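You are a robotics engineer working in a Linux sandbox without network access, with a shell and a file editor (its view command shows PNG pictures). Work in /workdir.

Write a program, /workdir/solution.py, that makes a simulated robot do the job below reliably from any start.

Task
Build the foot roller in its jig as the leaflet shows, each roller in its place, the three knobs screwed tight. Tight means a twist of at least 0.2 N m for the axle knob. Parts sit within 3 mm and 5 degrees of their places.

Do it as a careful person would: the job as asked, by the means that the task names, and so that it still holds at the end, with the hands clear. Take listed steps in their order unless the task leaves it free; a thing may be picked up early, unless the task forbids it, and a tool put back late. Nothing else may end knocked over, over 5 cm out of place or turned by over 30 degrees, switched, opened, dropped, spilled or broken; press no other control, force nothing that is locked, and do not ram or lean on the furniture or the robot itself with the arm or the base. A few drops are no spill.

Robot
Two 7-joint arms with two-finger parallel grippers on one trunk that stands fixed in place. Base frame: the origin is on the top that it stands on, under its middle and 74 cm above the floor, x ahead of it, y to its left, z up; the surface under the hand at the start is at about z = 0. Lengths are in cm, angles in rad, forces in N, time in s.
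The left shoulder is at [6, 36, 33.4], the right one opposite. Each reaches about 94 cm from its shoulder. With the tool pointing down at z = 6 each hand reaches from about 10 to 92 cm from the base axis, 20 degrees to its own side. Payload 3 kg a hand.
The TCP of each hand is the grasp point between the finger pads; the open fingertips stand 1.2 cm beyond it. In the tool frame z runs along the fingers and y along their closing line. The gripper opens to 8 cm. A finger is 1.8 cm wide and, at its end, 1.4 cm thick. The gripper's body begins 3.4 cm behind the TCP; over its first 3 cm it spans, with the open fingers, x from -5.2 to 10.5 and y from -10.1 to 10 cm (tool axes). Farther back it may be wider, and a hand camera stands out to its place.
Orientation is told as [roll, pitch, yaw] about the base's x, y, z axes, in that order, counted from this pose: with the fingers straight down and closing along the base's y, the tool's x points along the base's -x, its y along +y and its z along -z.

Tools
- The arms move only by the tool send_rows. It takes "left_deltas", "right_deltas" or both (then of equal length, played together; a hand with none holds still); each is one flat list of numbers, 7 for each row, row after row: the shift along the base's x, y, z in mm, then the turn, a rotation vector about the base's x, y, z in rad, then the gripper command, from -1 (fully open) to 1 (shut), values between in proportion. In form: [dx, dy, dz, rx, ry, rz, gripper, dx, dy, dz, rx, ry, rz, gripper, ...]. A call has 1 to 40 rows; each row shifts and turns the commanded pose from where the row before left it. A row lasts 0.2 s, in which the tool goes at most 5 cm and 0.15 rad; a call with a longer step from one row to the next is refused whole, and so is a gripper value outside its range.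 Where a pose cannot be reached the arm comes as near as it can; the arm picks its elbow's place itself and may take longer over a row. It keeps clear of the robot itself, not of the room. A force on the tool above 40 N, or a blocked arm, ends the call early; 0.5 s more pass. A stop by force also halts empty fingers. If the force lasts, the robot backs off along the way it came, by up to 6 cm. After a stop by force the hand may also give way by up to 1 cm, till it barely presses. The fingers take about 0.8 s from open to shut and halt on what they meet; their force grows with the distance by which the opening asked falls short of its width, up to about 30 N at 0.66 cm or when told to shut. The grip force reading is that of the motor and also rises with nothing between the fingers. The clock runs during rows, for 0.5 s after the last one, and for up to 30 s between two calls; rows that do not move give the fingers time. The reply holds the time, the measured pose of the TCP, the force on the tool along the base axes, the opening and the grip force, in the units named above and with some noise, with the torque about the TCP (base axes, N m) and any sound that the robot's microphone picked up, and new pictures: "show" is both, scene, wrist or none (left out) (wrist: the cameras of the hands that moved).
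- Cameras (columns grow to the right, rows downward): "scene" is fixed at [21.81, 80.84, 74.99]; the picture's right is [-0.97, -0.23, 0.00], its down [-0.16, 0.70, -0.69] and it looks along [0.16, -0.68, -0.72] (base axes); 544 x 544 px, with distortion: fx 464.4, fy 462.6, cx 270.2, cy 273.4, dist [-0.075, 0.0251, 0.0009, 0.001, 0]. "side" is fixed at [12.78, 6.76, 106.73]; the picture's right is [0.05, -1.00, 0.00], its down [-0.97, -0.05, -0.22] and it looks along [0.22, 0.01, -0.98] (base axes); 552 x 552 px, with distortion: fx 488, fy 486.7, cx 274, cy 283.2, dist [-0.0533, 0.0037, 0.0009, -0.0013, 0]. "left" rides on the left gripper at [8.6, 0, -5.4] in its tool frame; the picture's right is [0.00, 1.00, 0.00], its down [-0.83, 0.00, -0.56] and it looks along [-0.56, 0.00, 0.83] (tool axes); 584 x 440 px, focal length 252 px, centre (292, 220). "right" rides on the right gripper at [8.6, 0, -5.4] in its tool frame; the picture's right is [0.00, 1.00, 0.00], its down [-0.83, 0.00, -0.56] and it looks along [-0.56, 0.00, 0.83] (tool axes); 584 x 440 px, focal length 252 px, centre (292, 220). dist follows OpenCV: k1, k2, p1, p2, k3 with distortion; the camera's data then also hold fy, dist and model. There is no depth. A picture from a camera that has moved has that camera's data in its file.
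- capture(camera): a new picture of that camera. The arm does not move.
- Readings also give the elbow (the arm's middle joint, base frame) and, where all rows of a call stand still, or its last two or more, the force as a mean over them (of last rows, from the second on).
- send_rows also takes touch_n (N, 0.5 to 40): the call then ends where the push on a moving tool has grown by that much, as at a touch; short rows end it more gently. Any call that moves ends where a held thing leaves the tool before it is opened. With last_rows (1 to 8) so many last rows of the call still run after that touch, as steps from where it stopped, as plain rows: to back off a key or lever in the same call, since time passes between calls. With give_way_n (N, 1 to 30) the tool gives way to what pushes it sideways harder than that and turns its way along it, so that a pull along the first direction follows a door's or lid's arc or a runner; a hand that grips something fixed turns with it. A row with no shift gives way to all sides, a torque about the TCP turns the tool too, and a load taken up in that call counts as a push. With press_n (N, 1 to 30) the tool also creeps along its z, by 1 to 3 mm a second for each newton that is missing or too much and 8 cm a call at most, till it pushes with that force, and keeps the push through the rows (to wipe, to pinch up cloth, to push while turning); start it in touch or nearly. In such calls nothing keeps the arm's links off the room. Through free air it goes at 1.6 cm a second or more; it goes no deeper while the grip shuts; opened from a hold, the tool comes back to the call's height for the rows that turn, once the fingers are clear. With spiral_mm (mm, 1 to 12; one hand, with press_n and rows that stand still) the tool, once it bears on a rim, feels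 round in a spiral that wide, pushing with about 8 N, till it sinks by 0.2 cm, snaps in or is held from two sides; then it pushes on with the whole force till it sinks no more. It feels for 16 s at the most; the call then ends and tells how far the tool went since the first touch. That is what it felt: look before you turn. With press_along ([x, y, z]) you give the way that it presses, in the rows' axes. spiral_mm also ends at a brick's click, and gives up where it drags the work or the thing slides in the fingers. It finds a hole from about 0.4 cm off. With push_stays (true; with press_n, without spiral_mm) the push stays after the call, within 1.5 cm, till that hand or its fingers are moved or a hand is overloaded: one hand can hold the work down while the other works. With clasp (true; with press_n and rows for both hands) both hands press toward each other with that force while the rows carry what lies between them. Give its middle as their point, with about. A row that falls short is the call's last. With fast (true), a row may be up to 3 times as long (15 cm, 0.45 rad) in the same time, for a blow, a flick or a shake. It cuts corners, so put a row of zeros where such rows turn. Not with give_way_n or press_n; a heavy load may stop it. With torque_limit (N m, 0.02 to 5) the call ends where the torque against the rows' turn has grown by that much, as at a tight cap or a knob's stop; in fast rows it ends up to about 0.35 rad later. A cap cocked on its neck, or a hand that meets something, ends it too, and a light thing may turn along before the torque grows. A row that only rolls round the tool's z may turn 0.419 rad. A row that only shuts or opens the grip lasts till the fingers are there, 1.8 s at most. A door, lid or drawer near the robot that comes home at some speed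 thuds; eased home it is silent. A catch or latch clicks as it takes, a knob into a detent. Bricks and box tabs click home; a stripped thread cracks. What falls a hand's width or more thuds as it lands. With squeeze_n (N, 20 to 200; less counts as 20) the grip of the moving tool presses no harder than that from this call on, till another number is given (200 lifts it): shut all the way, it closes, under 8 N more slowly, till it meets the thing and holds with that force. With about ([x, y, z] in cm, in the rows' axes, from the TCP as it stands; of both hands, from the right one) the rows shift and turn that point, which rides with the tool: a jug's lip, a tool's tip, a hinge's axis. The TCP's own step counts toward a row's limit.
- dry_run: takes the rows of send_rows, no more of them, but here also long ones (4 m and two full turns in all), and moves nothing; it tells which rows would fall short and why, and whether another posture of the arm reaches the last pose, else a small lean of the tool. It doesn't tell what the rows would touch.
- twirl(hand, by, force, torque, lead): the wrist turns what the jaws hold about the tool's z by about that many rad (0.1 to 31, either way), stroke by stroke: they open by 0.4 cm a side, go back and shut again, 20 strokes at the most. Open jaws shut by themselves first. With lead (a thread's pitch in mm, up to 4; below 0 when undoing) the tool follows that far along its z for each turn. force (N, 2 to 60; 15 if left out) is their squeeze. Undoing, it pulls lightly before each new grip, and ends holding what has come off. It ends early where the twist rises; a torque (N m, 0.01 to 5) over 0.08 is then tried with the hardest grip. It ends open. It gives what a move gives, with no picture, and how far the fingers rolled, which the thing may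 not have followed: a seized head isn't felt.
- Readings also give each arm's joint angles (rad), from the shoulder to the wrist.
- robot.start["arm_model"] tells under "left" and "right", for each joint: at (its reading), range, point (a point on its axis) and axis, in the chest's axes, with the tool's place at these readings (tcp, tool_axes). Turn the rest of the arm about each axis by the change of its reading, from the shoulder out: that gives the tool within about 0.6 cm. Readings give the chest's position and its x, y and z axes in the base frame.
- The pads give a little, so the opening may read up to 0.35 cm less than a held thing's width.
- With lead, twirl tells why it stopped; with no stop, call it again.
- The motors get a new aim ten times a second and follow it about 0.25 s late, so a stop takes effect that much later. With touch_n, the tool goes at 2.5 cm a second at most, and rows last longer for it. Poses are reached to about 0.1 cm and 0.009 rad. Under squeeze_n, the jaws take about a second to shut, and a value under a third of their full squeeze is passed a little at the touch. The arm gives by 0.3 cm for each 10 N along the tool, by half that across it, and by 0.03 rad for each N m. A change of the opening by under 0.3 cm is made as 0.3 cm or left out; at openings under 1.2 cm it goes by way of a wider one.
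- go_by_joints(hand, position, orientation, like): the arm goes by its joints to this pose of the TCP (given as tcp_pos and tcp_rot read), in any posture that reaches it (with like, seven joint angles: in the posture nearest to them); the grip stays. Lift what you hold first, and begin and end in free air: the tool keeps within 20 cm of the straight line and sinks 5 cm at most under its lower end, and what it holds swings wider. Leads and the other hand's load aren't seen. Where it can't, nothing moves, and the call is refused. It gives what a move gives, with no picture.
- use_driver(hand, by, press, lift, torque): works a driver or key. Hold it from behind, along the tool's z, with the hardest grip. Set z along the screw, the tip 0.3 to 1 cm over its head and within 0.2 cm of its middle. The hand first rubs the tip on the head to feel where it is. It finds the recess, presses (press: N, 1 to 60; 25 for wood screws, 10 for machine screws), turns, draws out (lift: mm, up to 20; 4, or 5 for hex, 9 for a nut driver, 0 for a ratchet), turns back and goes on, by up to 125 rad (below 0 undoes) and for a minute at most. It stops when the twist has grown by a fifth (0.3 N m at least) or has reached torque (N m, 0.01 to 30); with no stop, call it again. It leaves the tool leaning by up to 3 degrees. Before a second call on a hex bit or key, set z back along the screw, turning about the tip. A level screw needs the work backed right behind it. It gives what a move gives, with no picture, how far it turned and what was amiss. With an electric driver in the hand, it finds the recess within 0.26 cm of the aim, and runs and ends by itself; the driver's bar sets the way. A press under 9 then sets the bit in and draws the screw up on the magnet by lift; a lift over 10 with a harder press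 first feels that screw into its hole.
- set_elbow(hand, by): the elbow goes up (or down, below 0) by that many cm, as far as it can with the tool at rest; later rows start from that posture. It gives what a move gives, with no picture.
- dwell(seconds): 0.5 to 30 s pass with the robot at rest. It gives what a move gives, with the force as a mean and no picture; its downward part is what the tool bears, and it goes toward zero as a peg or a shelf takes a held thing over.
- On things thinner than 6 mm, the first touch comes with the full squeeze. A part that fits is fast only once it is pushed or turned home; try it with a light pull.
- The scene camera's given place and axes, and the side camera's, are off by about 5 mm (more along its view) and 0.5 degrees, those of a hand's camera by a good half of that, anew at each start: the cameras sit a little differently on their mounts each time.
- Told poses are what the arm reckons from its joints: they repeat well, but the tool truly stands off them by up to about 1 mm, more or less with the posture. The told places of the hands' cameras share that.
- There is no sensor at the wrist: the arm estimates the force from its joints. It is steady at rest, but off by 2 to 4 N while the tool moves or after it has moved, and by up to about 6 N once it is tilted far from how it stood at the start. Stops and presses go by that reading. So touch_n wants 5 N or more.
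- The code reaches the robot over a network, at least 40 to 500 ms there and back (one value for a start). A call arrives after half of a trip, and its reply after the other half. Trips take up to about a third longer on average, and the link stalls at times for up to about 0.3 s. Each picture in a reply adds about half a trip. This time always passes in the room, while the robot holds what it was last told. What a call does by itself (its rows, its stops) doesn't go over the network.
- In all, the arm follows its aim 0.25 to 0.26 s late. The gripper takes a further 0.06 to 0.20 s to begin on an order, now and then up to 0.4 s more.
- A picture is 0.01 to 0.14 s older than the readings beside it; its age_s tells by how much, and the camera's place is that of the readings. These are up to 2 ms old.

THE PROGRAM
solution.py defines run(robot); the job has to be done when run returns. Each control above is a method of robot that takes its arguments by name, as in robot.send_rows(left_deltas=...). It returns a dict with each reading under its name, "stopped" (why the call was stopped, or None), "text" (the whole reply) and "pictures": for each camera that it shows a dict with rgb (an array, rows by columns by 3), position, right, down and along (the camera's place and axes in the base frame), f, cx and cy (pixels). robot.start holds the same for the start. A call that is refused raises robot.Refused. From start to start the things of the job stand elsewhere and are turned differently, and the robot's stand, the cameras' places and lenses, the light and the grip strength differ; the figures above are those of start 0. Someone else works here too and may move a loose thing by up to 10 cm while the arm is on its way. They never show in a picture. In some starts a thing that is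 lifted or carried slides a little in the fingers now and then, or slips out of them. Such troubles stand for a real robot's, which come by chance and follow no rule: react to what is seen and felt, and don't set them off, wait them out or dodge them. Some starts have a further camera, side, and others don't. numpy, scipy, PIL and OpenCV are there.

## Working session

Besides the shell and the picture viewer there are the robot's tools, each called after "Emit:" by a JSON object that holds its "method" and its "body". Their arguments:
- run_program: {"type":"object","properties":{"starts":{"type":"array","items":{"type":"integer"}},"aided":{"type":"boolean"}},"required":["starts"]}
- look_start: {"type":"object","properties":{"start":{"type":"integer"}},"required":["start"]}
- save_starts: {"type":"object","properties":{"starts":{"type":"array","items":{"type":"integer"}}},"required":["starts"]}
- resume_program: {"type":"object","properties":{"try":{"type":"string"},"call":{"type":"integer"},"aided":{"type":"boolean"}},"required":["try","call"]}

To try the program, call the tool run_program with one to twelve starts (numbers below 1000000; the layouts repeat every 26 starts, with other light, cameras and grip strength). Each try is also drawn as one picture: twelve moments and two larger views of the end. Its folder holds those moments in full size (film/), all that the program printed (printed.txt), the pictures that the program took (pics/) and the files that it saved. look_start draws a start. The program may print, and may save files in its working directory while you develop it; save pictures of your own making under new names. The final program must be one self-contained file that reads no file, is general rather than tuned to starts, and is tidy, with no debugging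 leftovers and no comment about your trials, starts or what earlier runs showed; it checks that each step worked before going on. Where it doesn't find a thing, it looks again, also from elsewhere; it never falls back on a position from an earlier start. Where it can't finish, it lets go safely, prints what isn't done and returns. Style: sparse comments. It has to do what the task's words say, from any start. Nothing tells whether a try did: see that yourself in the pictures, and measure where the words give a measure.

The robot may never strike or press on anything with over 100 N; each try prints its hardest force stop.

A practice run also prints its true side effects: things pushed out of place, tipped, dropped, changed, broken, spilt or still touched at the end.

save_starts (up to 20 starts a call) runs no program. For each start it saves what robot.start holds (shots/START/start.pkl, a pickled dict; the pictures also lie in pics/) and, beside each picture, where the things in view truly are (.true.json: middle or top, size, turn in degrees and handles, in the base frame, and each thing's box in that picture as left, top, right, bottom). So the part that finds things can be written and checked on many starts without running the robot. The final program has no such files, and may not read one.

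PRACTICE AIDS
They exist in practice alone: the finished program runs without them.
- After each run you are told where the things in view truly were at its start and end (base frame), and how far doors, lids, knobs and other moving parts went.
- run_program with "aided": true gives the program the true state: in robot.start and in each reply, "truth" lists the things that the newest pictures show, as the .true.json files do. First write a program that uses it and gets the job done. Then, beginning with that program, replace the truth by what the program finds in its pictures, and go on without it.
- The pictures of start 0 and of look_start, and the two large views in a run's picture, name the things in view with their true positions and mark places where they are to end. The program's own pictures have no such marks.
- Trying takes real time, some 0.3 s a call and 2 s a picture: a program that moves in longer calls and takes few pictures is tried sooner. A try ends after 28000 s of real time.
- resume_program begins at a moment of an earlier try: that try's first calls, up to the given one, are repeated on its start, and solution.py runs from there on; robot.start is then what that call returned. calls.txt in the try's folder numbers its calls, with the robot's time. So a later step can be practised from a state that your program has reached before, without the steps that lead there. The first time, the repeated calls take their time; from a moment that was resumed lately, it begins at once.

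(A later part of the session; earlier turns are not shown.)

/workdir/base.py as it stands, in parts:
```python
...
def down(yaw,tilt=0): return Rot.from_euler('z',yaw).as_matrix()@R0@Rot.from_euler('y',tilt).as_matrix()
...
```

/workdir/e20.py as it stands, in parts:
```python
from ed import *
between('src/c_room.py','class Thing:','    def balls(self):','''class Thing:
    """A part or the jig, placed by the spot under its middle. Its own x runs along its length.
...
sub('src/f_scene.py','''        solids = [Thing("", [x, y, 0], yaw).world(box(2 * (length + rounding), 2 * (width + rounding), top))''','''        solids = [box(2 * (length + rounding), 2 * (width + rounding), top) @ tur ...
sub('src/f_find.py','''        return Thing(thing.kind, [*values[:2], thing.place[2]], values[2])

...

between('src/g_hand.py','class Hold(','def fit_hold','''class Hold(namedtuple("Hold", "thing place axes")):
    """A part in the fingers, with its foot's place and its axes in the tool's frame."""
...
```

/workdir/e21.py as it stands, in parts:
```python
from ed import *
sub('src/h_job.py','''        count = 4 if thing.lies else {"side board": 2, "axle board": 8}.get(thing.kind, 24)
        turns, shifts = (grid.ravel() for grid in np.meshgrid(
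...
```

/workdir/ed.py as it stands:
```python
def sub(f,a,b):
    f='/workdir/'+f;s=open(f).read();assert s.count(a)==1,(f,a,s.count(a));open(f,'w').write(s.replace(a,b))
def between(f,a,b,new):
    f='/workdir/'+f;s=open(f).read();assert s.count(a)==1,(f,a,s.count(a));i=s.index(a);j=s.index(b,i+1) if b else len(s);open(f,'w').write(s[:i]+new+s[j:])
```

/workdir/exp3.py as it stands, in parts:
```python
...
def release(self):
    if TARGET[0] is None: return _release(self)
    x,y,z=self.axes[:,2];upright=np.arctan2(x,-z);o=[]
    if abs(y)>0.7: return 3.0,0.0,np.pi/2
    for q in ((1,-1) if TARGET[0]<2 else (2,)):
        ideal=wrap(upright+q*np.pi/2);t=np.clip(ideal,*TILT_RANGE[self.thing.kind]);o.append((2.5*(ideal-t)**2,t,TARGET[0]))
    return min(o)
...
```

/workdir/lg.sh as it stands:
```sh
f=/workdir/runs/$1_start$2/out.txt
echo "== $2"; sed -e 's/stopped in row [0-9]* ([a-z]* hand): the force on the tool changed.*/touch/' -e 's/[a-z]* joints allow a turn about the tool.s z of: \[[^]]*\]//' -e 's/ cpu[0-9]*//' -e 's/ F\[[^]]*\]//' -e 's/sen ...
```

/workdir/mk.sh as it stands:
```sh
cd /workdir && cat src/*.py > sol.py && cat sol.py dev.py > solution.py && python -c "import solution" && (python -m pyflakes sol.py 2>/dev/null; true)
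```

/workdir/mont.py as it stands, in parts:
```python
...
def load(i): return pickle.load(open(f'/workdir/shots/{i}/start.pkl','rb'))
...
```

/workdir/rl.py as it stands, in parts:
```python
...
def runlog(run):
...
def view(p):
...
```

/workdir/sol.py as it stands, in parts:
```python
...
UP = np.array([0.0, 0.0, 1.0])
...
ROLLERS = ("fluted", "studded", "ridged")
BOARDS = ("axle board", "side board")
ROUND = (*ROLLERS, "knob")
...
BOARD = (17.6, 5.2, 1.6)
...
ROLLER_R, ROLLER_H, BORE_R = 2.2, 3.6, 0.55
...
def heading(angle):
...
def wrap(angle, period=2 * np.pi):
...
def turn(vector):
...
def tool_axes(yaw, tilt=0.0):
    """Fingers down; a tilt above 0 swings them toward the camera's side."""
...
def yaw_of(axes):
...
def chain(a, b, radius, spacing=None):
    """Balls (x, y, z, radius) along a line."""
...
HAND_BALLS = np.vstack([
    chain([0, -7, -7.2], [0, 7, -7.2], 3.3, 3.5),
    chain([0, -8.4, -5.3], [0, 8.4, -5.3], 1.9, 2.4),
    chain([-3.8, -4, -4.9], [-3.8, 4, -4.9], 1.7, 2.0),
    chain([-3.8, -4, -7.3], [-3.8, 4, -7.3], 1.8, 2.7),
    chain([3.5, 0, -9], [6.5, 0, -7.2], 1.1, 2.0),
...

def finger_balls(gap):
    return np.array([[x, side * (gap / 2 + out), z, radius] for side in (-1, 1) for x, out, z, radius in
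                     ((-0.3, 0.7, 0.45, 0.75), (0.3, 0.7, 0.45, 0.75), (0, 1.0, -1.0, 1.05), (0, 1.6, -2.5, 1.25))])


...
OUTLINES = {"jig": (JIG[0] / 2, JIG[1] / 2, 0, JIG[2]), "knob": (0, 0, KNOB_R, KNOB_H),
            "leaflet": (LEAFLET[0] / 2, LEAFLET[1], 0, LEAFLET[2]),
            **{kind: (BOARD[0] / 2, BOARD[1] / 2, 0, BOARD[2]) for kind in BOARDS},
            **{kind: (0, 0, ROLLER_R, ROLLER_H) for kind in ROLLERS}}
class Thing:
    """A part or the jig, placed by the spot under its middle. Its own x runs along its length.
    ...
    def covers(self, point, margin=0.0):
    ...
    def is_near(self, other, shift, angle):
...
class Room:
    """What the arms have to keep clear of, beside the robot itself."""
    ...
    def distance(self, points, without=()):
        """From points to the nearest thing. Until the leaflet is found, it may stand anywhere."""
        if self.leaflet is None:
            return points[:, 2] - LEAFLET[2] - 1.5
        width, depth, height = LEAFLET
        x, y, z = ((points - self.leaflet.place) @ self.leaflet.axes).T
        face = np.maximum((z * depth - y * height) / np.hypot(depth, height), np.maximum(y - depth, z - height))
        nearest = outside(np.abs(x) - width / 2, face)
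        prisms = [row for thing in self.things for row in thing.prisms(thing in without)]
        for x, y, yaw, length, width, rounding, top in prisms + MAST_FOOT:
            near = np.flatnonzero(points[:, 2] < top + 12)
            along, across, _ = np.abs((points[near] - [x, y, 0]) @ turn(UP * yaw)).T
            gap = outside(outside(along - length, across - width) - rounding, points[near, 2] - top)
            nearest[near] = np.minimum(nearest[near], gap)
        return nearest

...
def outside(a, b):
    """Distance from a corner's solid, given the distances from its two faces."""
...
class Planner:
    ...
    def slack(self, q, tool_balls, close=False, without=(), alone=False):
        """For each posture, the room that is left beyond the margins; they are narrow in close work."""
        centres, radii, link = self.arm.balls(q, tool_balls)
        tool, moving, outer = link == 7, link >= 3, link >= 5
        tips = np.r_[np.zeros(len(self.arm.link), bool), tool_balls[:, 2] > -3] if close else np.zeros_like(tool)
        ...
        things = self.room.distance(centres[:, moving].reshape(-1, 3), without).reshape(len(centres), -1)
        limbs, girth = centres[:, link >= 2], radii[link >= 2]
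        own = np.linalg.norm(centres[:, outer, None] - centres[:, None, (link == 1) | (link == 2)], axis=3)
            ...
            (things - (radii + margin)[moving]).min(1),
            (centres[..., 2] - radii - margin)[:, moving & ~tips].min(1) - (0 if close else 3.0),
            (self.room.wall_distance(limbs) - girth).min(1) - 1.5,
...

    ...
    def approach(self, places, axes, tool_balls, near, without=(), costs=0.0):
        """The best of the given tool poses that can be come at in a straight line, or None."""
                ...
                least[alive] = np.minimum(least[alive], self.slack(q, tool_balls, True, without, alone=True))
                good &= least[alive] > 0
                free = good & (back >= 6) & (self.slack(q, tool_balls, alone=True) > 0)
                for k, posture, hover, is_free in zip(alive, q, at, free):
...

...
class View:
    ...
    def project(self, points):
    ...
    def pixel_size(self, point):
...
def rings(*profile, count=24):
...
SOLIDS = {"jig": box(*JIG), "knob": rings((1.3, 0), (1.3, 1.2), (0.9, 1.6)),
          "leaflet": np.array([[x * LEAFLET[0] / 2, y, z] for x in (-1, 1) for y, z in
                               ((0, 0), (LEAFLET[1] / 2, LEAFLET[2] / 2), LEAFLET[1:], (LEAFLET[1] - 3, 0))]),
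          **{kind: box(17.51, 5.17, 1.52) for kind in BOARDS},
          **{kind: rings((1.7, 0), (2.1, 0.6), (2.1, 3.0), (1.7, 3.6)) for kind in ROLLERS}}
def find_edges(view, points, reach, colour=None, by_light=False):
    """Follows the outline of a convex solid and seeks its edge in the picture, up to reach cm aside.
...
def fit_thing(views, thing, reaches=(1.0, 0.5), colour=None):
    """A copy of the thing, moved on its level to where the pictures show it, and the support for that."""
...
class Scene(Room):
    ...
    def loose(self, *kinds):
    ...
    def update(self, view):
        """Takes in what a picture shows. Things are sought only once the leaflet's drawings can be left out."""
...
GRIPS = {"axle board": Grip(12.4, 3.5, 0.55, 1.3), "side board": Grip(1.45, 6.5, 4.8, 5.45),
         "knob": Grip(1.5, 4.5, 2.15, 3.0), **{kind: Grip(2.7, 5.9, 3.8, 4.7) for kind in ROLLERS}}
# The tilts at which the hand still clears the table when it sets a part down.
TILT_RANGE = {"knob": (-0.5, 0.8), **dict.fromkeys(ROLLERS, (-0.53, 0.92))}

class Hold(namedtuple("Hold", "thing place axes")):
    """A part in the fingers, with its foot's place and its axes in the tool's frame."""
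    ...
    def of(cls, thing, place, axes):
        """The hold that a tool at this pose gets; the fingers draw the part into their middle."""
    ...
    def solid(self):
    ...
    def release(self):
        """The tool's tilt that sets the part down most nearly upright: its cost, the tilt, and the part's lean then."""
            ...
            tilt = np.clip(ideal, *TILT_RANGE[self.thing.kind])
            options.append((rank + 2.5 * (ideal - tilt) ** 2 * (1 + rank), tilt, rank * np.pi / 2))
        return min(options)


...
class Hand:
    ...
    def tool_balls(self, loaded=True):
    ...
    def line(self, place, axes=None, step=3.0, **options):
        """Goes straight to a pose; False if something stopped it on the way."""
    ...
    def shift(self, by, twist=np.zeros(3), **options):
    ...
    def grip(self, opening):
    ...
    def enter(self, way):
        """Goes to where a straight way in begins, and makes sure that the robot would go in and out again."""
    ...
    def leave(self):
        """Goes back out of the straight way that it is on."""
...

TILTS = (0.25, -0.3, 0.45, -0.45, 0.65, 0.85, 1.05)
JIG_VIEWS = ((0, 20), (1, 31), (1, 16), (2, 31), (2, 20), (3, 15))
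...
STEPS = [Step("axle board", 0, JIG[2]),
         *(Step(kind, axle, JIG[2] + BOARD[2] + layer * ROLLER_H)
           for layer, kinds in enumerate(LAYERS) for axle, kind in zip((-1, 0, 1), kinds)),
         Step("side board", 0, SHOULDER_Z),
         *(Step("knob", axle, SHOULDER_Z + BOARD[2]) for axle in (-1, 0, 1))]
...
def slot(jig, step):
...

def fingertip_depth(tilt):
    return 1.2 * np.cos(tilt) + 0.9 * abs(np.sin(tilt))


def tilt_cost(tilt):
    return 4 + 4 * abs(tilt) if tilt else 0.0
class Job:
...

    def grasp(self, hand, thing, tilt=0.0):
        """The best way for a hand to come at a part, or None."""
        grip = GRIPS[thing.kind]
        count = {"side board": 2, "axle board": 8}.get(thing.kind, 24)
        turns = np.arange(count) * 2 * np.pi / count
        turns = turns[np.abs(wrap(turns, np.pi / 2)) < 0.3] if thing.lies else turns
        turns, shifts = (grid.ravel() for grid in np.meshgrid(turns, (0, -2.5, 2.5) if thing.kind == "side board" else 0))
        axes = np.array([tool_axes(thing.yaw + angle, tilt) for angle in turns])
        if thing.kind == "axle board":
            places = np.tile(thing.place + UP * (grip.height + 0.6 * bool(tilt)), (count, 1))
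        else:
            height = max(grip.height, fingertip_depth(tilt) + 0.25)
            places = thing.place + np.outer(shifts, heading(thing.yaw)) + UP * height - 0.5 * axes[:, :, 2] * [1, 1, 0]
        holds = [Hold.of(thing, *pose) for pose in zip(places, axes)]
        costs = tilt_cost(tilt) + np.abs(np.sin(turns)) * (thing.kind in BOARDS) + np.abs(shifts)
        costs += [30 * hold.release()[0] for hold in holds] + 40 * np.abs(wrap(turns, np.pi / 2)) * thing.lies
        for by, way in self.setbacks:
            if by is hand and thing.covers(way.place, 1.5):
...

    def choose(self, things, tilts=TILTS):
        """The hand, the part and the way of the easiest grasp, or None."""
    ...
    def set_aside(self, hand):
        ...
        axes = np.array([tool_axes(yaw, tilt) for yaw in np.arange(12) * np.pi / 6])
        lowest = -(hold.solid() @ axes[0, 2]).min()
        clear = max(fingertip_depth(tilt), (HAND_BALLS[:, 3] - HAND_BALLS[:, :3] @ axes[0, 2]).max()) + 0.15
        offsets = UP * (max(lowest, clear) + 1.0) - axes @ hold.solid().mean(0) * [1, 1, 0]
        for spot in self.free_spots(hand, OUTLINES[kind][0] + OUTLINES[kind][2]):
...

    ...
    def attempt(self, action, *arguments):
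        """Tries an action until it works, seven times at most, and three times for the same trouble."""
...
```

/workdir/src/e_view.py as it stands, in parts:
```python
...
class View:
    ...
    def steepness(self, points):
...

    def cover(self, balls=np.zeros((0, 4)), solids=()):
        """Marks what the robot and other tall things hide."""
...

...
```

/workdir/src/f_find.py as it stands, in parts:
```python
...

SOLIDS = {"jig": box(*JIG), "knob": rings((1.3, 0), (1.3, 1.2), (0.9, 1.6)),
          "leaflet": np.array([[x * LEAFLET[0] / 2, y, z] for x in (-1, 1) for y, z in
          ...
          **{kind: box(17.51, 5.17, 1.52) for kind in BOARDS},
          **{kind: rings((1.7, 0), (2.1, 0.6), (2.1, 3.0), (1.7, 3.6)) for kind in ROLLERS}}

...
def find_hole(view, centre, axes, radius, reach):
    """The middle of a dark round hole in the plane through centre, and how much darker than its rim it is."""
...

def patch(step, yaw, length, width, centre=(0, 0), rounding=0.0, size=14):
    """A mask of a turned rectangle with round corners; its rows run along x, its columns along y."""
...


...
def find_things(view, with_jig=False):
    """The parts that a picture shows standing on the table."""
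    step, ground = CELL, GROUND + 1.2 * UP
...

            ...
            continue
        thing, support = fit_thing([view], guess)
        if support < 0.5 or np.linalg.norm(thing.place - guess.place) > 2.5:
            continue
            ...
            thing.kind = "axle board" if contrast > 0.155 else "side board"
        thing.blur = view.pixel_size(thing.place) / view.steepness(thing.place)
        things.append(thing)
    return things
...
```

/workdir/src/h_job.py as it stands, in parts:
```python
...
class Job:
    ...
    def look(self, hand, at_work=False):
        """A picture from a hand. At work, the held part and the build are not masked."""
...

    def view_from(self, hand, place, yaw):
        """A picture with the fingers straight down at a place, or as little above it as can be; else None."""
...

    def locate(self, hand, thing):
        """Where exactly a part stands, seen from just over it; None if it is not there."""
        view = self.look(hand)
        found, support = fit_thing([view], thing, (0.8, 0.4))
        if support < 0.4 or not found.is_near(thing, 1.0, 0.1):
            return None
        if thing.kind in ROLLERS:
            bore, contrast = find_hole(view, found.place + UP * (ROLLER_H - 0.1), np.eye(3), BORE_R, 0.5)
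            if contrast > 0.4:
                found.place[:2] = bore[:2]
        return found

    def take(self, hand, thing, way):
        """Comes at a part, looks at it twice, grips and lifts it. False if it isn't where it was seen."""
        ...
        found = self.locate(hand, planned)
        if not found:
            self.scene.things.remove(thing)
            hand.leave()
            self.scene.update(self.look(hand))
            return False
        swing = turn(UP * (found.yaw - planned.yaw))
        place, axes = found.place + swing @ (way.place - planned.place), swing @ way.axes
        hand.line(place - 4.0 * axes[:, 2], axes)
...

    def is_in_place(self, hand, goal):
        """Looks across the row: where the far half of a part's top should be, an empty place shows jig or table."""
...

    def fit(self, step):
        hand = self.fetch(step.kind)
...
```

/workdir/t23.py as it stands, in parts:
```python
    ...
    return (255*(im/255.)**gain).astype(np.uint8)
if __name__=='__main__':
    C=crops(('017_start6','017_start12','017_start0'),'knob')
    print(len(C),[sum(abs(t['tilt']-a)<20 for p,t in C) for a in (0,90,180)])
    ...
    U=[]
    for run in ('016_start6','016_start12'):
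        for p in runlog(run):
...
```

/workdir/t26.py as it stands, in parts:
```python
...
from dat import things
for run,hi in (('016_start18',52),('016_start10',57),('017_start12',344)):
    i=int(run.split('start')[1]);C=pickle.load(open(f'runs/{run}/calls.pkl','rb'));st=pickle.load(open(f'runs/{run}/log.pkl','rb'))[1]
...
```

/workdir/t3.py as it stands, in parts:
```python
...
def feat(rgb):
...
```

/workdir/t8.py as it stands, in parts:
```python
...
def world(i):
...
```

```bash
cd /workdir && cat > e22.py <<'EOF'
from ed import *
sub('src/c_room.py','nearest = outside(np.abs(x) - width / 2, face)','nearest = outside(np.abs(x) - width / 2, face) - 1.0')
sub('src/d_plan.py','''                good &= least[alive] > 0
''','''                # Near a stretched wrist the robot would swing its elbow round by itself.
                good &= (least[alive] > 0) & ((q[:, 5] > 0.3) | (np.abs(q[:, 4]) < 0.2))
''')
sub('src/d_plan.py','''        limbs, girth = centres''','''        things -= 2.5 * np.abs(np.sin(np.atleast_2d(q)[:, 4:5])) * (link[moving] < 6) * close
        limbs, girth = centres''')
EOF
python e22.py && cat > exp4.py <<'EOF'


def work(J):
    J.attempt(J.survey);hand=J.hands[0];hand.grip(4.5)
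    for t in (0.0,-0.5,-0.6,-0.7,-0.8,0.8,0.9,1.0,1.1,1.2,1.35):
        axes=np.array([tool_axes(y,t) for y in np.arange(12)*np.pi/6])
        way=hand.planner.approach(np.array([48,53,7.0]),axes,hand.tool_balls(),hand.q)
        if not way: print('none',t);continue
        try: hand.enter(way)
        except Trouble as e: print(e);continue
        hand.line(way.place)
        for f in (7,9): hand.shift(UP*(0.8-hand.aim[0][2]),step=0.3,touch_n=f)
        print('TILT',t,round(float(np.arccos(-hand.axes[2,2])),3),hand.place,hand.q,'model',(HAND_BALLS[:,3]-HAND_BALLS[:,:3]@way.axes[2]).max().round(2),round(fingertip_depth(t),2))
        hand.line(way.place);hand.leave()
Job.work=work
EOF
cat src/*.py > sol.py && cat sol.py dev.py exp4.py > solution.py && python -c "import solution" && python t8.py
```

```text
0 4s knob[36.  2.]:r 13.4 t0.30 h8
1 4s knob[13. -4.]:l 9.8 t0.45 h21
2 4s knob[  5. -19.]:l 10.0 t0.45 h21
3 6s fluted[ 12. -52.]:r 9.2 t0.65 h23; knob[ 48. -18.]:NONE
4 4s 
5 5s knob[50. 12.]:NONE
6 3s axle board[10. 24.]:l 11.3 t0.85 h21; fluted[45. -6.]:NONE
7 3s 
8 4s axle board[  4. -15.]:l 9.6 t0.30 h22
9 7s fluted[  2. -50.]:r 11.0 t0.85 h19; studded[ 50. -26.]:l 9.2 t0.25 h20; knob[ 18. -46.]:r 10.6 t0.65 h22
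10 8s ridged[8. 9.]:r 9.7 t0.30 h20; knob[ 9. 22.]:r 12.7 t0.30 h13
11 3s knob[29.  5.]:l 10.7 t0.65 h18
12 8s knob[48. 18.]:l 9.0 t0.45 h21; knob[15. 24.]:r 14.4 t0.45 h10; knob[10.  8.]:r 9.2 t0.30 h22
13 4s fluted[ 9. -7.]:l 10.0 t0.45 h22
14 5s studded[ 19. -27.]:l 9.1 t0.30 h20
15 3s 
16 6s fluted[28.  7.]:r 10.7 t0.65 h19; fluted[34. -9.]:r 9.5 t0.45 h22
17 5s fluted[11.  5.]:r 10.0 t0.45 h22; knob[45. 24.]:l 9.8 t0.30 h22
18 3s side board[47. 14.]:NONE
19 5s fluted[ 12. -50.]:r 10.1 t0.85 h19; knob[ 48. -18.]:NONE
20 3s knob[44. 23.]:NONE
21 5s knob[26. -5.]:NONE
22 4s studded[  5. -22.]:r 10.7 t0.85 h22
23 6s fluted[ 24. -40.]:l 9.7 t0.25 h20; knob[ 48. -25.]:NONE
24 5s studded[46.  7.]:NONE
25 4s studded[11.  5.]:r 10.4 t0.45 h22
```

Emit:
{"method": "run_program", "body": {"starts": [6]}}

```text
start 6: the program ran to its end; ended at 197 s after 114 calls; force stops 0; side effects: none; picture: runs/018_start6/film.png
truly, at the start (base frame, cm): axle board middle [10.3, 23.7, 7.5], turned 15.0 degrees; side board middle [32.8, 34.5, 0.8], turned -113.0 degrees; fluted roller middle [48.0, -43.1, 1.8], turned -136.0 degrees; studded roller middle [43.4, -30.5, 1.8], turned 33.0 degrees; fluted roller middle [41.6, -15.4, 1.8], turned -130.0 degrees; studded roller middle [30.4, 17.7, 1.8], turned -39.0 degrees; ridged roller middle [53.3, -18.6, 1.8], turned 142.0 degrees; studded roller middle [24.0, -33.6, 1.8], turned 43.0 degrees; fluted roller middle [34.6, -34.7, 1.8], turned -54.0 degrees; studded roller middle [29.5, -14.4, 1.8], turned 114.0 degrees; fluted roller middle [45.3, -5.5, 1.8], turned -154.0 degrees; axle knob middle [43.4, 19.4, 0.9], turned -19.0 degrees; axle knob middle [22.5, -16.1, 0.9], turned 81.0 degrees; axle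 knob middle [33.8, -20.7, 0.9], turned 106.0 degrees; foot roller leaflet middle [61.4, 10.2, 13.3], turned -93.0 degrees
truly, at the end (base frame, cm): axle board middle [10.3, 23.7, 7.5], turned 15.0 degrees; side board middle [32.8, 34.5, 0.8], turned -113.0 degrees; fluted roller middle [48.0, -43.1, 1.8], turned -136.0 degrees; studded roller middle [43.4, -30.5, 1.8], turned 33.0 degrees; fluted roller middle [41.6, -15.4, 1.8], turned -130.0 degrees; studded roller middle [30.4, 17.7, 1.8], turned -39.0 degrees; ridged roller middle [53.3, -18.6, 1.8], turned 142.0 degrees; studded roller middle [24.0, -33.6, 1.8], turned 43.0 degrees; fluted roller middle [34.6, -34.7, 1.8], turned -54.0 degrees; studded roller middle [29.5, -14.4, 1.8], turned 114.0 degrees; fluted roller middle [45.3, -5.5, 1.8], turned -154.0 degrees; axle knob middle [43.4, 19.4, 0.9], turned -19.0 degrees; axle knob middle [22.5, -16.1, 0.9], turned 81.0 degrees; axle knob middle [33.8, -20.7, 0.9], turned 106.0 degrees; foot roller leaflet middle [61.4, 10.2, 13.3], turned -93.0 degrees
```

```bash
cd /workdir && sh lg.sh 018 6 150 | grep -e TILT -e none -e Trace -e Error; cat > t27.py <<'EOF'
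from t8 import *
def two(i):
    J=world(i);S=J.scene;out=[]
    ab=S.loose('axle board')[0]
    if not J.choose([ab]): out.append('AXLE BOARD NONE')
    things=S.things;full=[S.jig,*S.loose('side board',*ROUND),*(slot(S.jig,s) for s in STEPS)]
    for t in S.loose('side board',*ROUND):
        if not S.jig.covers(t.place,14): continue
        S.things=full
        if J.choose([t]): continue
        S.things=things;c=J.choose([t]);out.append(f'{t.kind}{t.place[:2].round()} before: '+(f'{c[0].name[0]} {c[2].cost:.1f} t{np.arccos(np.clip(-c[2].axes[2,2],-1,1)):.2f}' if c else 'NONE'))
    return f'{i} '+'; '.join(out)
print('\n'.join(Pool(2).map(two,(3,5,6,18,19,20,21,23,24))))
EOF
python t27.py
```

```text
TILT 0.0 0.002 [48.06 53.01  1.23] [-0.38  0.46 -0.    2.5   0.02  0.19  1.17] model -3.2 1.2
TILT -0.5 0.501 [48.03 53.03  1.49] [-0.48  0.46  0.1   2.41  1.7   0.35 -2.58] model 1.38 1.48
TILT -0.6 0.597 [48.04 53.02  1.51] [-0.3   0.61 -0.02  2.08 -0.19  1.03 -3.31] model 2.43 1.5
TILT -0.7 0.689 [48.05 53.06  2.25] [-0.32  0.64  0.01  2.   -0.22  1.17 -3.29] model 3.47 1.5
TILT -0.8 0.796 [48.06 52.98  3.37] [-0.33  0.68  0.03  1.92 -0.24  1.32 -3.28] model 4.5 1.48
TILT 0.8 0.798 [48.01 52.98  1.47] [-0.18  0.47 -0.09  2.47 -2.19  0.63 -0.21] model 1.01 1.48
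TILT 0.9 0.903 [48.04 52.94  1.46] [ 0.07  0.55 -0.22  2.38 -1.47  0.79 -0.3 ] model 1.63 1.45
TILT 1.0 0.995 [48.01 53.03  1.91] [ 0.15  0.57 -0.26  2.37 -1.46  0.86 -0.27] model 2.25 1.41
TILT 1.1 1.094 [48.04 52.83  2.54] [ 0.24  0.59 -0.29  2.36 -1.43  0.95 -0.25] model 2.86 1.35
TILT 1.2 1.192 [47.95 52.94  3.16] [ 0.28  0.56 -0.34  2.53 -2.11  1.    0.03] model 3.47 1.27
TILT 1.35 1.344 [47.91 52.94  4.06] [ 0.42  0.63 -0.4   2.53 -2.03  1.13  0.09] model 4.33 1.14
3 knob[ 48. -18.] before: l 0.0 t0.00
5 knob[50. 12.] before: l 2.5 t0.00
6 fluted[45. -6.] before: l 0.1 t0.00
18 side board[47. 14.] before: NONE
19 knob[ 48. -18.] before: l 0.1 t0.00
20 knob[44. 23.] before: l 3.8 t0.00
21 knob[26. -5.] before: l 4.0 t0.00
23 knob[ 48. -25.] before: l 0.0 t0.00
24 studded[46.  7.] before: r 0.1 t0.00
```

```bash
cd /workdir && cat > t28.py <<'EOF'
from t8 import *
J=world(18);S=J.scene;t=S.loose('side board')[0];print(t.place,np.degrees(t.yaw),S.jig.place,np.degrees(S.jig.yaw),S.leaflet.place,np.degrees(S.leaflet.yaw))
print([(x.kind,x.place[:2]) for x in S.things if np.linalg.norm(x.place-t.place)<22])
for sh in (-6,-4.5,-2.5,0,2.5,4.5):
  o=[]
  for turn_ in (0,np.pi):
    for tilt in (0,0.3,-0.3):
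      A=tool_axes(t.yaw+turn_,tilt);p=t.place+sh*heading(t.yaw)+UP*1.45;B=np.vstack([HAND_BALLS,finger_balls(6.5)])
      c=p+B[:,:3]@A.T;d=S.distance(c,[t])-B[:,3];L=Room();L.leaflet=S.leaflet;dl=L.distance(c)-B[:,3]
      o.append(f'{d.min():5.1f}/{dl.min():5.1f}')
  print(sh,*o)
EOF
python t28.py
```

```text
[47.4 14.3  0. ] -81.0 [38.4 12.   0. ] 90.0 [55.56  9.61  0.  ] -93.0
[('jig', array([38.4, 12. ])), ('side board', array([47.4, 14.3])), ('studded', array([48.3, -5.3])), ('knob', array([40., 27.]))]
-6  -0.6/  2.2  -0.6/  1.8  -0.6/  2.4  -0.6/  2.2  -0.6/  2.4  -0.6/  1.8
-4.5  -0.6/  2.0  -0.6/  1.6  -0.6/  2.1  -0.6/  2.0  -0.6/  2.1  -0.6/  1.6
-2.5  -0.6/  1.6  -0.6/  1.2  -0.6/  1.8  -0.6/  1.6  -0.6/  1.8  -0.6/  1.2
0  -0.4/  1.2  -0.4/  0.8  -0.4/  1.3  -0.4/  1.2  -0.4/  1.3  -0.4/  0.8
2.5  -0.1/  0.8  -0.0/  0.4  -0.1/  0.9  -0.1/  0.8  -0.1/  0.9  -0.0/  0.4
4.5   0.2/  0.5   0.1/  0.1   0.3/  0.6   0.2/  0.5   0.3/  0.6   0.1/  0.1
```

```bash
cd /workdir && cat > e23.py <<'EOF'
from ed import *
between('src/h_job.py','    def grasp(self','        for by, way in self.setbacks:','''    def grasp(self, hand, thing, tilt=0.0):
        """The best way for a hand to come at a part, or None."""
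        grip = GRIPS[thing.kind]
        count = {"side board": 2, "axle board": 8}.get(thing.kind, 24)
        turns = np.arange(count) * 2 * np.pi / count
        turns = turns[np.abs(wrap(turns, np.pi / 2)) < 0.3] if thing.lies else turns
        choices = ((0, -2.5, 2.5, -4.5, 4.5), (0, 0.65)) if thing.kind == "side board" else (0, 0)
        turns, shifts, rises = (grid.ravel() for grid in np.meshgrid(turns, *choices))
        axes = np.array([tool_axes(thing.yaw + angle, tilt) for angle in turns])
        places = thing.place + np.outer(shifts, heading(thing.yaw))
        places[:, 2] = np.maximum(grip.height + rises, hand_depth(tilt) + 0.25)
        places += UP * 0.6 * bool(tilt) if thing.kind == "axle board" else -0.5 * axes[:, :, 2] * [1, 1, 0]
        holds = [Hold.of(thing, *pose) for pose in zip(places, axes)]
        costs = tilt_cost(tilt) + np.abs(np.sin(turns)) * (thing.kind in BOARDS) + np.abs(shifts) + 5 * rises
        costs += [30 * hold.release()[0] for hold in holds] + 40 * np.abs(wrap(turns, np.pi / 2)) * thing.lies
''')
sub('src/h_job.py','''def fingertip_depth(tilt):
    return 1.2 * np.cos(tilt) + 0.9 * abs(np.sin(tilt))


''','')
sub('src/h_job.py','TILTS = (0.25, -0.3, 0.45, -0.45, 0.65, 0.85, 1.05)','TILTS = (0.25, -0.3, 0.45, -0.45, -0.6, 0.65, 0.9, 1.05)')
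sub('src/h_job.py','''        lowest = -(hold.solid() @ axes[0, 2]).min()
        clear = max(fingertip_depth(tilt), (HAND_BALLS[:, 3] - HAND_BALLS[:, :3] @ axes[0, 2]).max()) + 0.15
''','''        lowest, clear = -(hold.solid() @ axes[0, 2]).min(), hand_depth(tilt) + 0.15
''')
sub('src/b_arm.py','''def finger_balls(gap):''','''def hand_depth(tilt):
    """How far a tilted hand reaches below its TCP: by a fingertip, its back or the camera."""
    return max(z * np.cos(tilt) - x * np.sin(tilt) for x, z in ((0.9, 1.2), (-0.9, 1.2), (-5.3, -4.5), (9.7, -5.0)))


def finger_balls(gap):''')
sub('src/b_arm.py','''    chain([0, -8.4, -5.3], [0, 8.4, -5.3], 1.9, 2.4),
''','''    chain([0, -8.4, -5.3], [0, 8.4, -5.3], 1.9, 2.4), [[0, -9.3, -4.3, 1.0], [0, 9.3, -4.3, 1.0]],
''')
sub('src/d_plan.py','''            (centres[..., 2] - radii - margin)[:, moving & ~tips].min(1) - (0 if close else 3.0),''','''            (centres[..., 2] - radii - margin)[:, moving & ~(tool & close)].min(1) - (0 if close else 3.0),''')
sub('src/g_hand.py','TILT_RANGE = {"knob": (-0.5, 0.8), **dict.fromkeys(ROLLERS, (-0.53, 0.92))}','TILT_RANGE = {"knob": (-0.64, 0.95), **dict.fromkeys(ROLLERS, (-0.66, 1.0))}')
sub('src/g_hand.py','''            options.append((rank + 2.5 * (ideal - tilt) ** 2 * (1 + rank), tilt, rank * np.pi / 2))''','''            options.append((rank + (40 if rank else 1.5) * (ideal - tilt) ** 2, tilt, rank * np.pi / 2))''')
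sub('exp3.py','2.5*(ideal-t)**2','20*(ideal-t)**2')
EOF
python e23.py && sh mk.sh && python t27.py && cat > t29.py <<'EOF'
from t23 import *
from multiprocessing import Pool
import sol
def samples():
    S=[]
    for run in ('017_start6','017_start12','017_start0'):
        for p in runlog(run):
            if 'known' in p:
                k=p['known'];T=[t for t in p['truth'] if k[0] in t['name'] and np.linalg.norm(np.array(t['centre'][:2])-k[1][:2])<3]
                if T: S.append((p,k[0],T[0],k[2] if T[0]['tilt']==90 and abs(k[3]-1.57)<0.1 else None,k[4]))
    for run in ('016_start6','016_start12','016_start3','016_start9','016_start18','016_start10'):
        for p in runlog(run):
            if p['tag']=='take':
                at=p['place']+p['axes'][:,2]*(p['place'][2]-2)/-p['axes'][2,2]
                t=min(p['truth'],key=lambda t:np.linalg.norm(np.array(t['centre'])-at));k=t['name'].replace(' roller','').replace('axle knob','knob')
                if k in ROUND and np.linalg.norm(np.array(t['centre'])-at)<3: S.append((p,k,t,None,int(p['place'][2]<9)))
    return S
if __name__=='__main__':
    S=samples();out=[(view(p),k,t,y,c,p['run'],p['n']) for p,k,t,y,c in S]
    small=[]
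    print(len(out));pickle.dump(S,open('v/lying.pkl','wb'))
    import collections;print(collections.Counter((k=='knob',t['tilt'],c) for _,k,t,y,c in S))
EOF
python t29.py
```

```text
3 knob[ 48. -18.] before: l 0.0 t0.00
5 knob[50. 12.] before: l 2.5 t0.00
6 fluted[45. -6.] before: l 0.1 t0.00
18 side board[47. 14.] before: r 10.0 t0.00
19 knob[ 48. -18.] before: l 0.1 t0.00
20 knob[44. 23.] before: l 3.8 t0.00
21 knob[26. -5.] before: l 4.0 t0.00
23 knob[ 48. -25.] before: l 0.0 t0.00
24 bash:  5896 Killed                     python t29.py
```

```bash
cd /workdir && sed -i 's/S=samples();out=.*/S=out=samples()/' t29.py && python t29.py && cat > t30.py <<'EOF'
from t23 import *
import sol
from scipy.optimize import minimize
S=pickle.load(open('v/lying.pkl','rb'))
def match(v,th):
    pts=th.world(SOLIDS[th.kind]);w,n,e,f=find_edges(v,pts,0.4)
    miss=((v.project(w@pts)-e)*n).sum(1);return (f*np.exp(-(miss/max(0.8,0.08/v.pixel_size(th.place)))**2)).mean()
for kind,prof in (('knob',[1.3,1.3,1.2,1.1,1.5,0.5,1.68]),('studded',[1.7,2.1,0.6]),('fluted',[1.7,2.1,0.6]),('ridged',[1.7,2.1,0.6])):
    A=[s for s in S if s[1]==kind and s[4] and (s[2]['tilt']!=90 or s[3] is not None)];use=[]
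    for a in (0,90,180): B=[s for s in A if s[2]['tilt']==a];use+=B[::max(1,len(B)//9)][:9]
    V=[]
    for p,k,t,y,c in use:
        v=view(p);v.tones=v.rgb=None;v.colours={'table':v.colours['table']};V.append((v,Thing(k,[*t['centre'][:2],0],y or 0,np.radians(t['tilt']))))
    def setp(x): SOLIDS[kind]=rings((x[0],0),(x[1],x[2]),(x[3],x[4]),(x[5],x[6])) if kind=='knob' else rings((x[0],0),(x[1],x[2]),(x[1],3.6-x[2]),(x[0],3.6))
    for it in range(3):
        setp(prof);V=[(v,fit_thing([v],t,(0.5,0.3))[0]) for v,t in V]
        r=minimize(lambda x:(setp(x),-np.mean([match(v,t) for v,t in V]))[1],prof,method='Powell',options=dict(maxfev=120,xtol=0.02,ftol=1e-3),bounds=[(p-0.3,p+0.3) for p in prof]);prof=r.x
    print(kind,len(V),prof,r.fun)
EOF
python t30.py
```

```text
368
Counter({(False, 0, 0): 68, (False, 0, 1): 66, (True, 180, 0): 50, (True, 180, 1): 50, (False, 90, 0): 32, (False, 90, 1): 32, (True, 0, 0): 24, (True, 0, 1): 24, (True, 90, 0): 11, (True, 90, 1): 11})
knob 27 [1.3  1.35 0.93 1.08 1.47 0.72 1.43] -0.6953586602070836
studded 18 [1.67 2.16 0.27] -0.4912138280404498
fluted 17 [1.81 2.19 0.39] -0.6319668417104884
ridged 18 [1.78 2.17 0.3 ] -0.7139572565724236
```

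```bash
cd /workdir && python - <<'EOF'
from ed import *
sub('src/f_find.py','rings((1.3, 0), (1.3, 1.2), (0.9, 1.6))','rings((1.32, 0), (1.32, 1.1), (1.08, 1.47), (0.5, 1.62))')
sub('src/f_find.py','rings((1.7, 0), (2.1, 0.6), (2.1, 3.0), (1.7, 3.6))','rings((1.75, 0), (2.16, 0.35), (2.16, 3.25), (1.75, 3.6))')
EOF
sh mk.sh; cat > t31.py <<'EOF'
from t23 import *
from multiprocessing import Pool
import time
S=pickle.load(open('v/lying.pkl','rb'))
def match(v,th):
    pts=th.world(SOLIDS[th.kind]);w,n,e,f=find_edges(v,pts,0.4)
    miss=((v.project(w@pts)-e)*n).sum(1);return (f*np.exp(-(miss/max(0.8,0.08/v.pixel_size(th.place)))**2)).mean()
def one(i):
    p,k,t,y,c=S[i];v=view(p);rng=np.random.default_rng(i);g=np.array([*(t['centre'][:2]+rng.normal(0,0.3,2)),0]);t0=time.time()
    def hyp(yaw,lean):
        th=fit_thing([v],Thing(k,g,yaw,lean),(0.8,0.4))[0];return match(v,th),th
    su,u=hyp(0,0);sd,d=hyp(0,np.pi) if k=='knob' else (su,u)
    r=0.3 if k=='knob' else BORE_R
    hu=find_hole(v,d.place+UP*(OUTLINES[k][3]-0.1),np.eye(3),r,0.35)[1]
    L=sorted((hyp(a,np.pi/2) for a in np.arange(12 if k=='knob' else 6)*np.pi/6),key=lambda x:-x[0]);sl,l=L[0]
    so=max([s for s,x in L if abs(wrap(x.yaw-l.yaw))>2] or [0])
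    hl=[]
    for end in (0,1):
        c0=l.world([0,0,OUTLINES[k][3]*end]);nrm=l.axes[:,2]*(2*end-1);f=(v.place-c0)@nrm/np.linalg.norm(v.place-c0)
        hl+=[f,find_hole(v,c0,l.axes,r,0.3)[1] if f>0.2 else np.nan]
    err=np.nan if y is None else np.degrees(wrap(l.yaw-y,2*np.pi if k=='knob' else np.pi))
    return (k=='knob',t['tilt'],c),[su,sd,sl,so,hu,err,*hl,time.time()-t0,i]
if __name__=='__main__':
    R=Pool(2).map(one,range(len(S)));pickle.dump(R,open('v/feat.pkl','wb'))
    for key in sorted({k for k,_ in R}):
        X=np.array([x for k,x in R if k==key]);q=lambda a:np.nanpercentile(a,[0,10,50,90,100]).round(2)
        print(key,len(X),'su',q(X[:,0]),'sl-max(su,sd)',q(X[:,2]-X[:,:2].max(1)),'hole',q(X[:,4]),f't{X[:,-2].mean():.2f}')
        if key[1]==90 and not key[0]: print('    yaw err',q(np.abs(X[:,5])))
        if key[1]==90 and key[0]: print(X[:,:10])
EOF
python t31.py
```

```text
(False, 0, 0) 68 su [0.34 0.45 0.57 0.85 0.94] sl-max(su,sd) [-0.63 -0.51 -0.2  -0.11 -0.05] hole [1.22 1.33 1.57 1.85 2.02] t0.04
(False, 0, 1) 66 su [0.19 0.39 0.53 0.7  0.8 ] sl-max(su,sd) [-0.63 -0.29 -0.18 -0.09  0.07] hole [1.06 1.22 1.49 1.77 1.98] t0.05
(False, 90, 0) 32 su [0.13 0.16 0.25 0.32 0.4 ] sl-max(su,sd) [0.07 0.25 0.42 0.57 0.64] hole [-0.09 -0.05  0.01  0.07  0.13] t0.04
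    yaw err [0.04 0.17 0.9  2.12 2.92]
(False, 90, 1) 32 su [0.08 0.13 0.2  0.3  0.36] sl-max(su,sd) [0.1  0.19 0.4  0.56 0.68] hole [-0.04 -0.04  0.01  0.11  0.2 ] t0.05
    yaw err [0.1  0.25 0.98 1.81 9.35]
(True, 0, 0) 24 su [0.39 0.59 0.68 0.76 0.78] sl-max(su,sd) [-0.33 -0.3  -0.25 -0.1  -0.08] hole [-0.15 -0.13 -0.07 -0.02  0.  ] t0.06
(True, 0, 1) 24 su [0.41 0.55 0.7  0.8  0.84] sl-max(su,sd) [-0.35 -0.32 -0.18 -0.09 -0.04] hole [-0.12 -0.08 -0.04  0.01  0.04] t0.07
(True, 90, 0) 11 su [0.04 0.32 0.38 0.49 0.79] sl-max(su,sd) [0.05 0.1  0.28 0.41 0.48] hole [-0.15 -0.14 -0.05  0.12  0.44] t0.06
[[ 0.04  0.35  0.76  0.53 -0.05 -0.76  0.01   nan -0.07   nan]
 [ 0.49  0.45  0.59  0.51  0.1  -1.74 -0.35   nan  0.29  0.09]
 [ 0.32  0.35  0.63  0.53 -0.02 -2.16 -0.13   nan  0.04   nan]
 [ 0.41  0.29  0.77  0.59 -0.05 -3.06  0.2   0.31 -0.26   nan]
 [ 0.37  0.37  0.7   0.68 -0.14  0.31 -0.28   nan  0.22 -0.15]
 [ 0.38  0.31  0.72  0.65 -0.14 -5.29 -0.28   nan  0.22 -0.16]
 [ 0.37  0.41  0.67  0.62 -0.15  0.3  -0.31   nan  0.26 -0.16]
 [ 0.41  0.39  0.53  0.46  0.44  2.73  0.22  0.48 -0.28   nan]
 [ 0.36  0.39  0.66  0.44  0.12 -2.9   0.1    nan -0.16   nan]
 [ 0.79  0.82  0.87  0.81 -0.06  1.38 -0.65   nan  0.61  0.01]
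 [ 0.41  0.37  0.88  0.6   0.07  0.36 -0.01   nan -0.05   nan]]
(True, 90, 1) 11 su [0.16 0.17 0.25 0.38 0.41] sl-max(su,sd) [0.08 0.27 0.35 0.51 0.53] hole [-0.22 -0.13 -0.02  0.04  0.1 ] t0.07
[[  0.17   0.12   0.68   0.28   0.04  -1.74   0.01    nan  -0.13    nan]
 [  0.18   0.17   0.26   0.23   0.   -62.49  -0.29    nan   0.17    nan]
 [  0.25   0.37   0.72   0.35  -0.13  -2.28   0.05    nan  -0.17    nan]
 [  0.38   0.46   0.78   0.59  -0.01  -5.98   0.39   0.7   -0.49    nan]
 [  0.32   0.39   0.67   0.58  -0.03   2.84  -0.52    nan   0.42  -0.06]
 [  0.26   0.22   0.62   0.52  -0.02  -4.7   -0.38    nan   0.27  -0.21]
 [  0.18   0.38   0.83   0.48  -0.07  -2.36   0.03    nan  -0.16    nan]
 [  0.41   0.46   0.76   0.56  -0.22   7.76   0.4    0.66  -0.5     nan]
 [  0.32   0.42   0.76   0.55  -0.01  -3.72   0.18    nan  -0.3     nan]
 [  0.18   0.34   0.62   0.61  -0.04  -3.37  -0.88    nan   0.85  -0.09]
 [  0.16   0.26   0.79   0.63   0.1   -1.02  -0.07    nan  -0.06    nan]]
(True, 180, 0) 50 su [0.5  0.59 0.75 0.83 0.89] sl-max(su,sd) [-0.39 -0.34 -0.23 -0.08 -0.04] hole [0.93 1.13 1.32 1.62 1.81] t0.06
(True, 180, 1) 50 su [0.19 0.3  0.47 0.64 0.71] sl-max(su,sd) [-0.34 -0.27 -0.11  0.    0.13] hole [0.65 1.   1.15 1.41 1.49] t0.07
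```

```bash
cd /workdir && cat > e24.py <<'EOF'
from ed import *
sub('src/f_find.py','''def patch(step,''','''def fit_round(view, guess, reaches=(1.0, 0.5)):
    """A roller or a knob in the pose that suits the picture best, and the support for that.

    A hole in its top shows a roller to stand upright and a knob to be upside down.
    """
    knob, pixel, options = guess.kind == "knob", view.pixel_size(guess.place), []
    lying = [(yaw, np.pi / 2) for yaw in np.arange(12 if knob else 6) * np.pi / 6]
    for yaw, lean in [(0.0, 0.0)] + [(0.0, np.pi)] * knob + lying:
        thing, support = fit_thing([view], Thing(guess.kind, guess.place, yaw, lean), reaches)
        points = thing.world(SOLIDS[thing.kind])
        weights, normals, edges, found = find_edges(view, points, 0.4)
        misses = ((view.project(weights @ points) - edges) * normals).sum(1)
        score = (found * np.exp(-(misses / max(0.8, 0.08 / pixel)) ** 2)).mean() - bool(lean) * max(0.01, 2 * pixel - 0.23)
        if lean == np.pi * knob:
            top = thing.place + UP * (thing.outline[3] - 0.1)
            contrast = find_hole(view, top, np.eye(3), 0.3 if knob else BORE_R, 0.35)[1]
            if contrast > 0.8:
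                return thing, support
            score += 0.6 * (contrast - 0.45)
        options.append((score, thing, support))
    return max(options, key=lambda option: option[0])[1:]


def patch(step,''')
sub('src/f_find.py','''        thing, support = fit_thing([view], guess)
''','''        thing, support = fit_round(view, guess) if guess.kind in ROUND else fit_thing([view], guess)
''')
sub('src/f_find.py','"""The parts that a picture shows standing on the table."""','"""The parts that a picture shows on the table."""')
sub('src/f_find.py','''        thing.blur = view.pixel_size(thing.place) / view.steepness(thing.place)
''','''        thing.blur = view.blur(thing.place)
''')
sub('src/e_view.py','''    def cover(self''','''    def blur(self, point):
        return self.pixel_size(point) / self.steepness(point)

    def cover(self''')
between('src/h_job.py','    def locate(self','    def take(self','''    def locate(self, hand, thing):
        """Where exactly a part is, seen from just over it; None if it is not there."""
        view = self.look(hand)
        found, support = fit_round(view, thing, (0.8, 0.4)) if thing.kind in ROUND else fit_thing([view], thing, (0.8, 0.4))
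        if found.kind in ROLLERS and not found.lean:
            bore, contrast = find_hole(view, found.place + UP * (ROLLER_H - 0.1), np.eye(3), BORE_R, 0.5)
            if contrast > 0.4:
                found.place[:2], support = bore[:2], max(support, contrast / 2)
        found.blur = view.blur(found.place)
        return found if support > 0.4 else None

''')
sub('src/h_job.py','''        if not found:
            self.scene.things.remove(thing)
            hand.leave()
            self.scene.update(self.look(hand))
            return False
        swing = turn(UP * (found.yaw - planned.yaw))
''','''        if not found or not found.is_near(planned, 1.0, 0.1):
            self.scene.things.remove(thing)
            self.scene.things += [found] if found and found.kind in ROUND else []
            hand.leave()
            self.scene.update(self.look(hand))
            return False
        swing = turn(UP * wrap(found.yaw - planned.yaw, np.pi) * (found.lies or found.kind in BOARDS))
''')
between('src/h_job.py','    def is_in_place(self','    def fit(self','''    def presence(self, hand, goal):
        """Looks across the row at a part's place; gives the share of its top that is seen there, or None."""
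        length, width, rounding, height = OUTLINES[goal.kind]
        beyond = -0.1 if goal.kind == "knob" else 0.65 * width + 0.45 * rounding
        yaws = goal.yaw + np.array([-0.5, 0.5]) * np.pi
        for yaw in sorted(yaws, key=lambda yaw: abs(hand.q[6] - hand.arm.sense * wrap(yaw - yaw_of(hand.axes)) + 0.8)):
            toward = tool_axes(yaw)[:, 0]
            view = self.view_from(hand, goal.place * [1, 1, 0] + 4 * toward + UP * 26, yaw)
            if view:
                spots = [goal.world([x * (length + rounding), 0, height - 0.15]) - (beyond + y) * toward
                         for x in (-0.55, -0.45, 0.45, 0.55) for y in (-0.15, 0, 0.15)]
                share = view.share(goal.kind if goal.kind in ROLLERS else "wood", np.array(spots))
                return 1 - share if goal.kind == "knob" else share
        return None

''')
EOF
python e24.py && sh mk.sh && cat > t32.py <<'EOF'
from rl import *
from multiprocessing import Pool
import collections
def one(run):
    P=[p for p in runlog(run) if p['tag']=='view_from' and p['jig'] and p['n']>45];out=[]
    for p,step in zip(P,STEPS):
        v=view(p);jig=Thing('jig',*p['jig']);toward=p['axes'][:,0]
        def share(step):
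            goal=slot(jig,step);length,width,rounding,height=OUTLINES[goal.kind]
            beyond=-0.1 if goal.kind=="knob" else 0.65*width+0.45*rounding
            spots=[goal.world([x*(length+rounding),0,height-0.15])-(beyond+y)*toward for x in (-0.55,-0.45,0.45,0.55) for y in (-0.15,0,0.15)]
            s=v.share(goal.kind if goal.kind in ROLLERS else "wood",np.array(spots));return 1-s if goal.kind=='knob' else s
        i=STEPS.index(step);neg=[s for s in STEPS[i+1:i+4] if s.axle==step.axle or step.kind=='knob']
        out.append((step.kind[:3],round(float(share(step)),1),[round(float(share(s)),1) for s in neg[:1]]))
    return run+' '+' '.join(f'{a}{b}{c}' for a,b,c in out)
print('\n'.join(Pool(2).map(one,['016_start%d'%i for i in (3,6,9,10,12,18,1)])))
EOF
python t32.py
```

```text
016_start3 axl1.0[0.0] flu1.0[0.0] stu1.0[0.0] flu1.0[0.0] stu1.0[0.0] rid1.0[0.0] stu1.0[0.0] flu1.0[] stu1.0[0.0] flu1.0[] sid1.0[0.0] kno1.0[0.0] kno1.0[0.0] kno1.0[]
016_start6 axl1.0[0.0] flu1.0[0.0] stu1.0[0.0] flu1.0[0.0] stu1.0[0.0] rid1.0[0.0] stu1.0[0.0] flu1.0[] stu1.0[0.0] flu1.0[] sid1.0[0.0] kno1.0[0.0] kno1.0[0.0] kno1.0[]
016_start9 axl1.0[0.0] flu1.0[0.0] stu1.0[0.0] flu1.0[0.0] stu1.0[0.0] rid1.0[0.0] stu1.0[0.0] flu1.0[] stu1.0[0.0] flu1.0[] sid1.0[0.0] kno1.0[0.0] kno1.0[0.0] kno1.0[]
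016_start10 axl1.0[0.0] flu1.0[0.0] stu1.0[0.0] flu1.0[0.0] stu1.0[0.0] rid1.0[0.0] stu1.0[0.0] flu1.0[] stu1.0[0.0] flu1.0[] sid1.0[0.0] kno1.0[0.0] kno1.0[0.0] kno1.0[]
016_start12 axl1.0[0.0] flu1.0[0.0] stu1.0[0.0] flu1.0[0.0] stu1.0[0.0] rid1.0[0.0] stu1.0[0.0] flu1.0[] stu1.0[0.0] flu1.0[] sid1.0[0.0] kno1.0[0.0] kno1.0[0.0] kno1.0[]
016_start18 axl1.0[0.0] flu0.9[0.0] stu1.0[0.0] flu1.0[0.0] stu1.0[0.0] rid1.0[0.0] stu1.0[0.0] flu1.0[] stu1.0[0.0] flu1.0[] sid1.0[0.0] kno1.0[0.0] kno1.0[0.0] kno1.0[]
016_start1 axl1.0[0.0] flu1.0[0.0] stu1.0[0.0] flu1.0[0.0] stu1.0[0.0] rid1.0[0.0] stu1.0[0.0] flu1.0[] stu1.0[0.0] flu1.0[] sid1.0[0.0] kno1.0[0.0] kno1.0[0.0]
```

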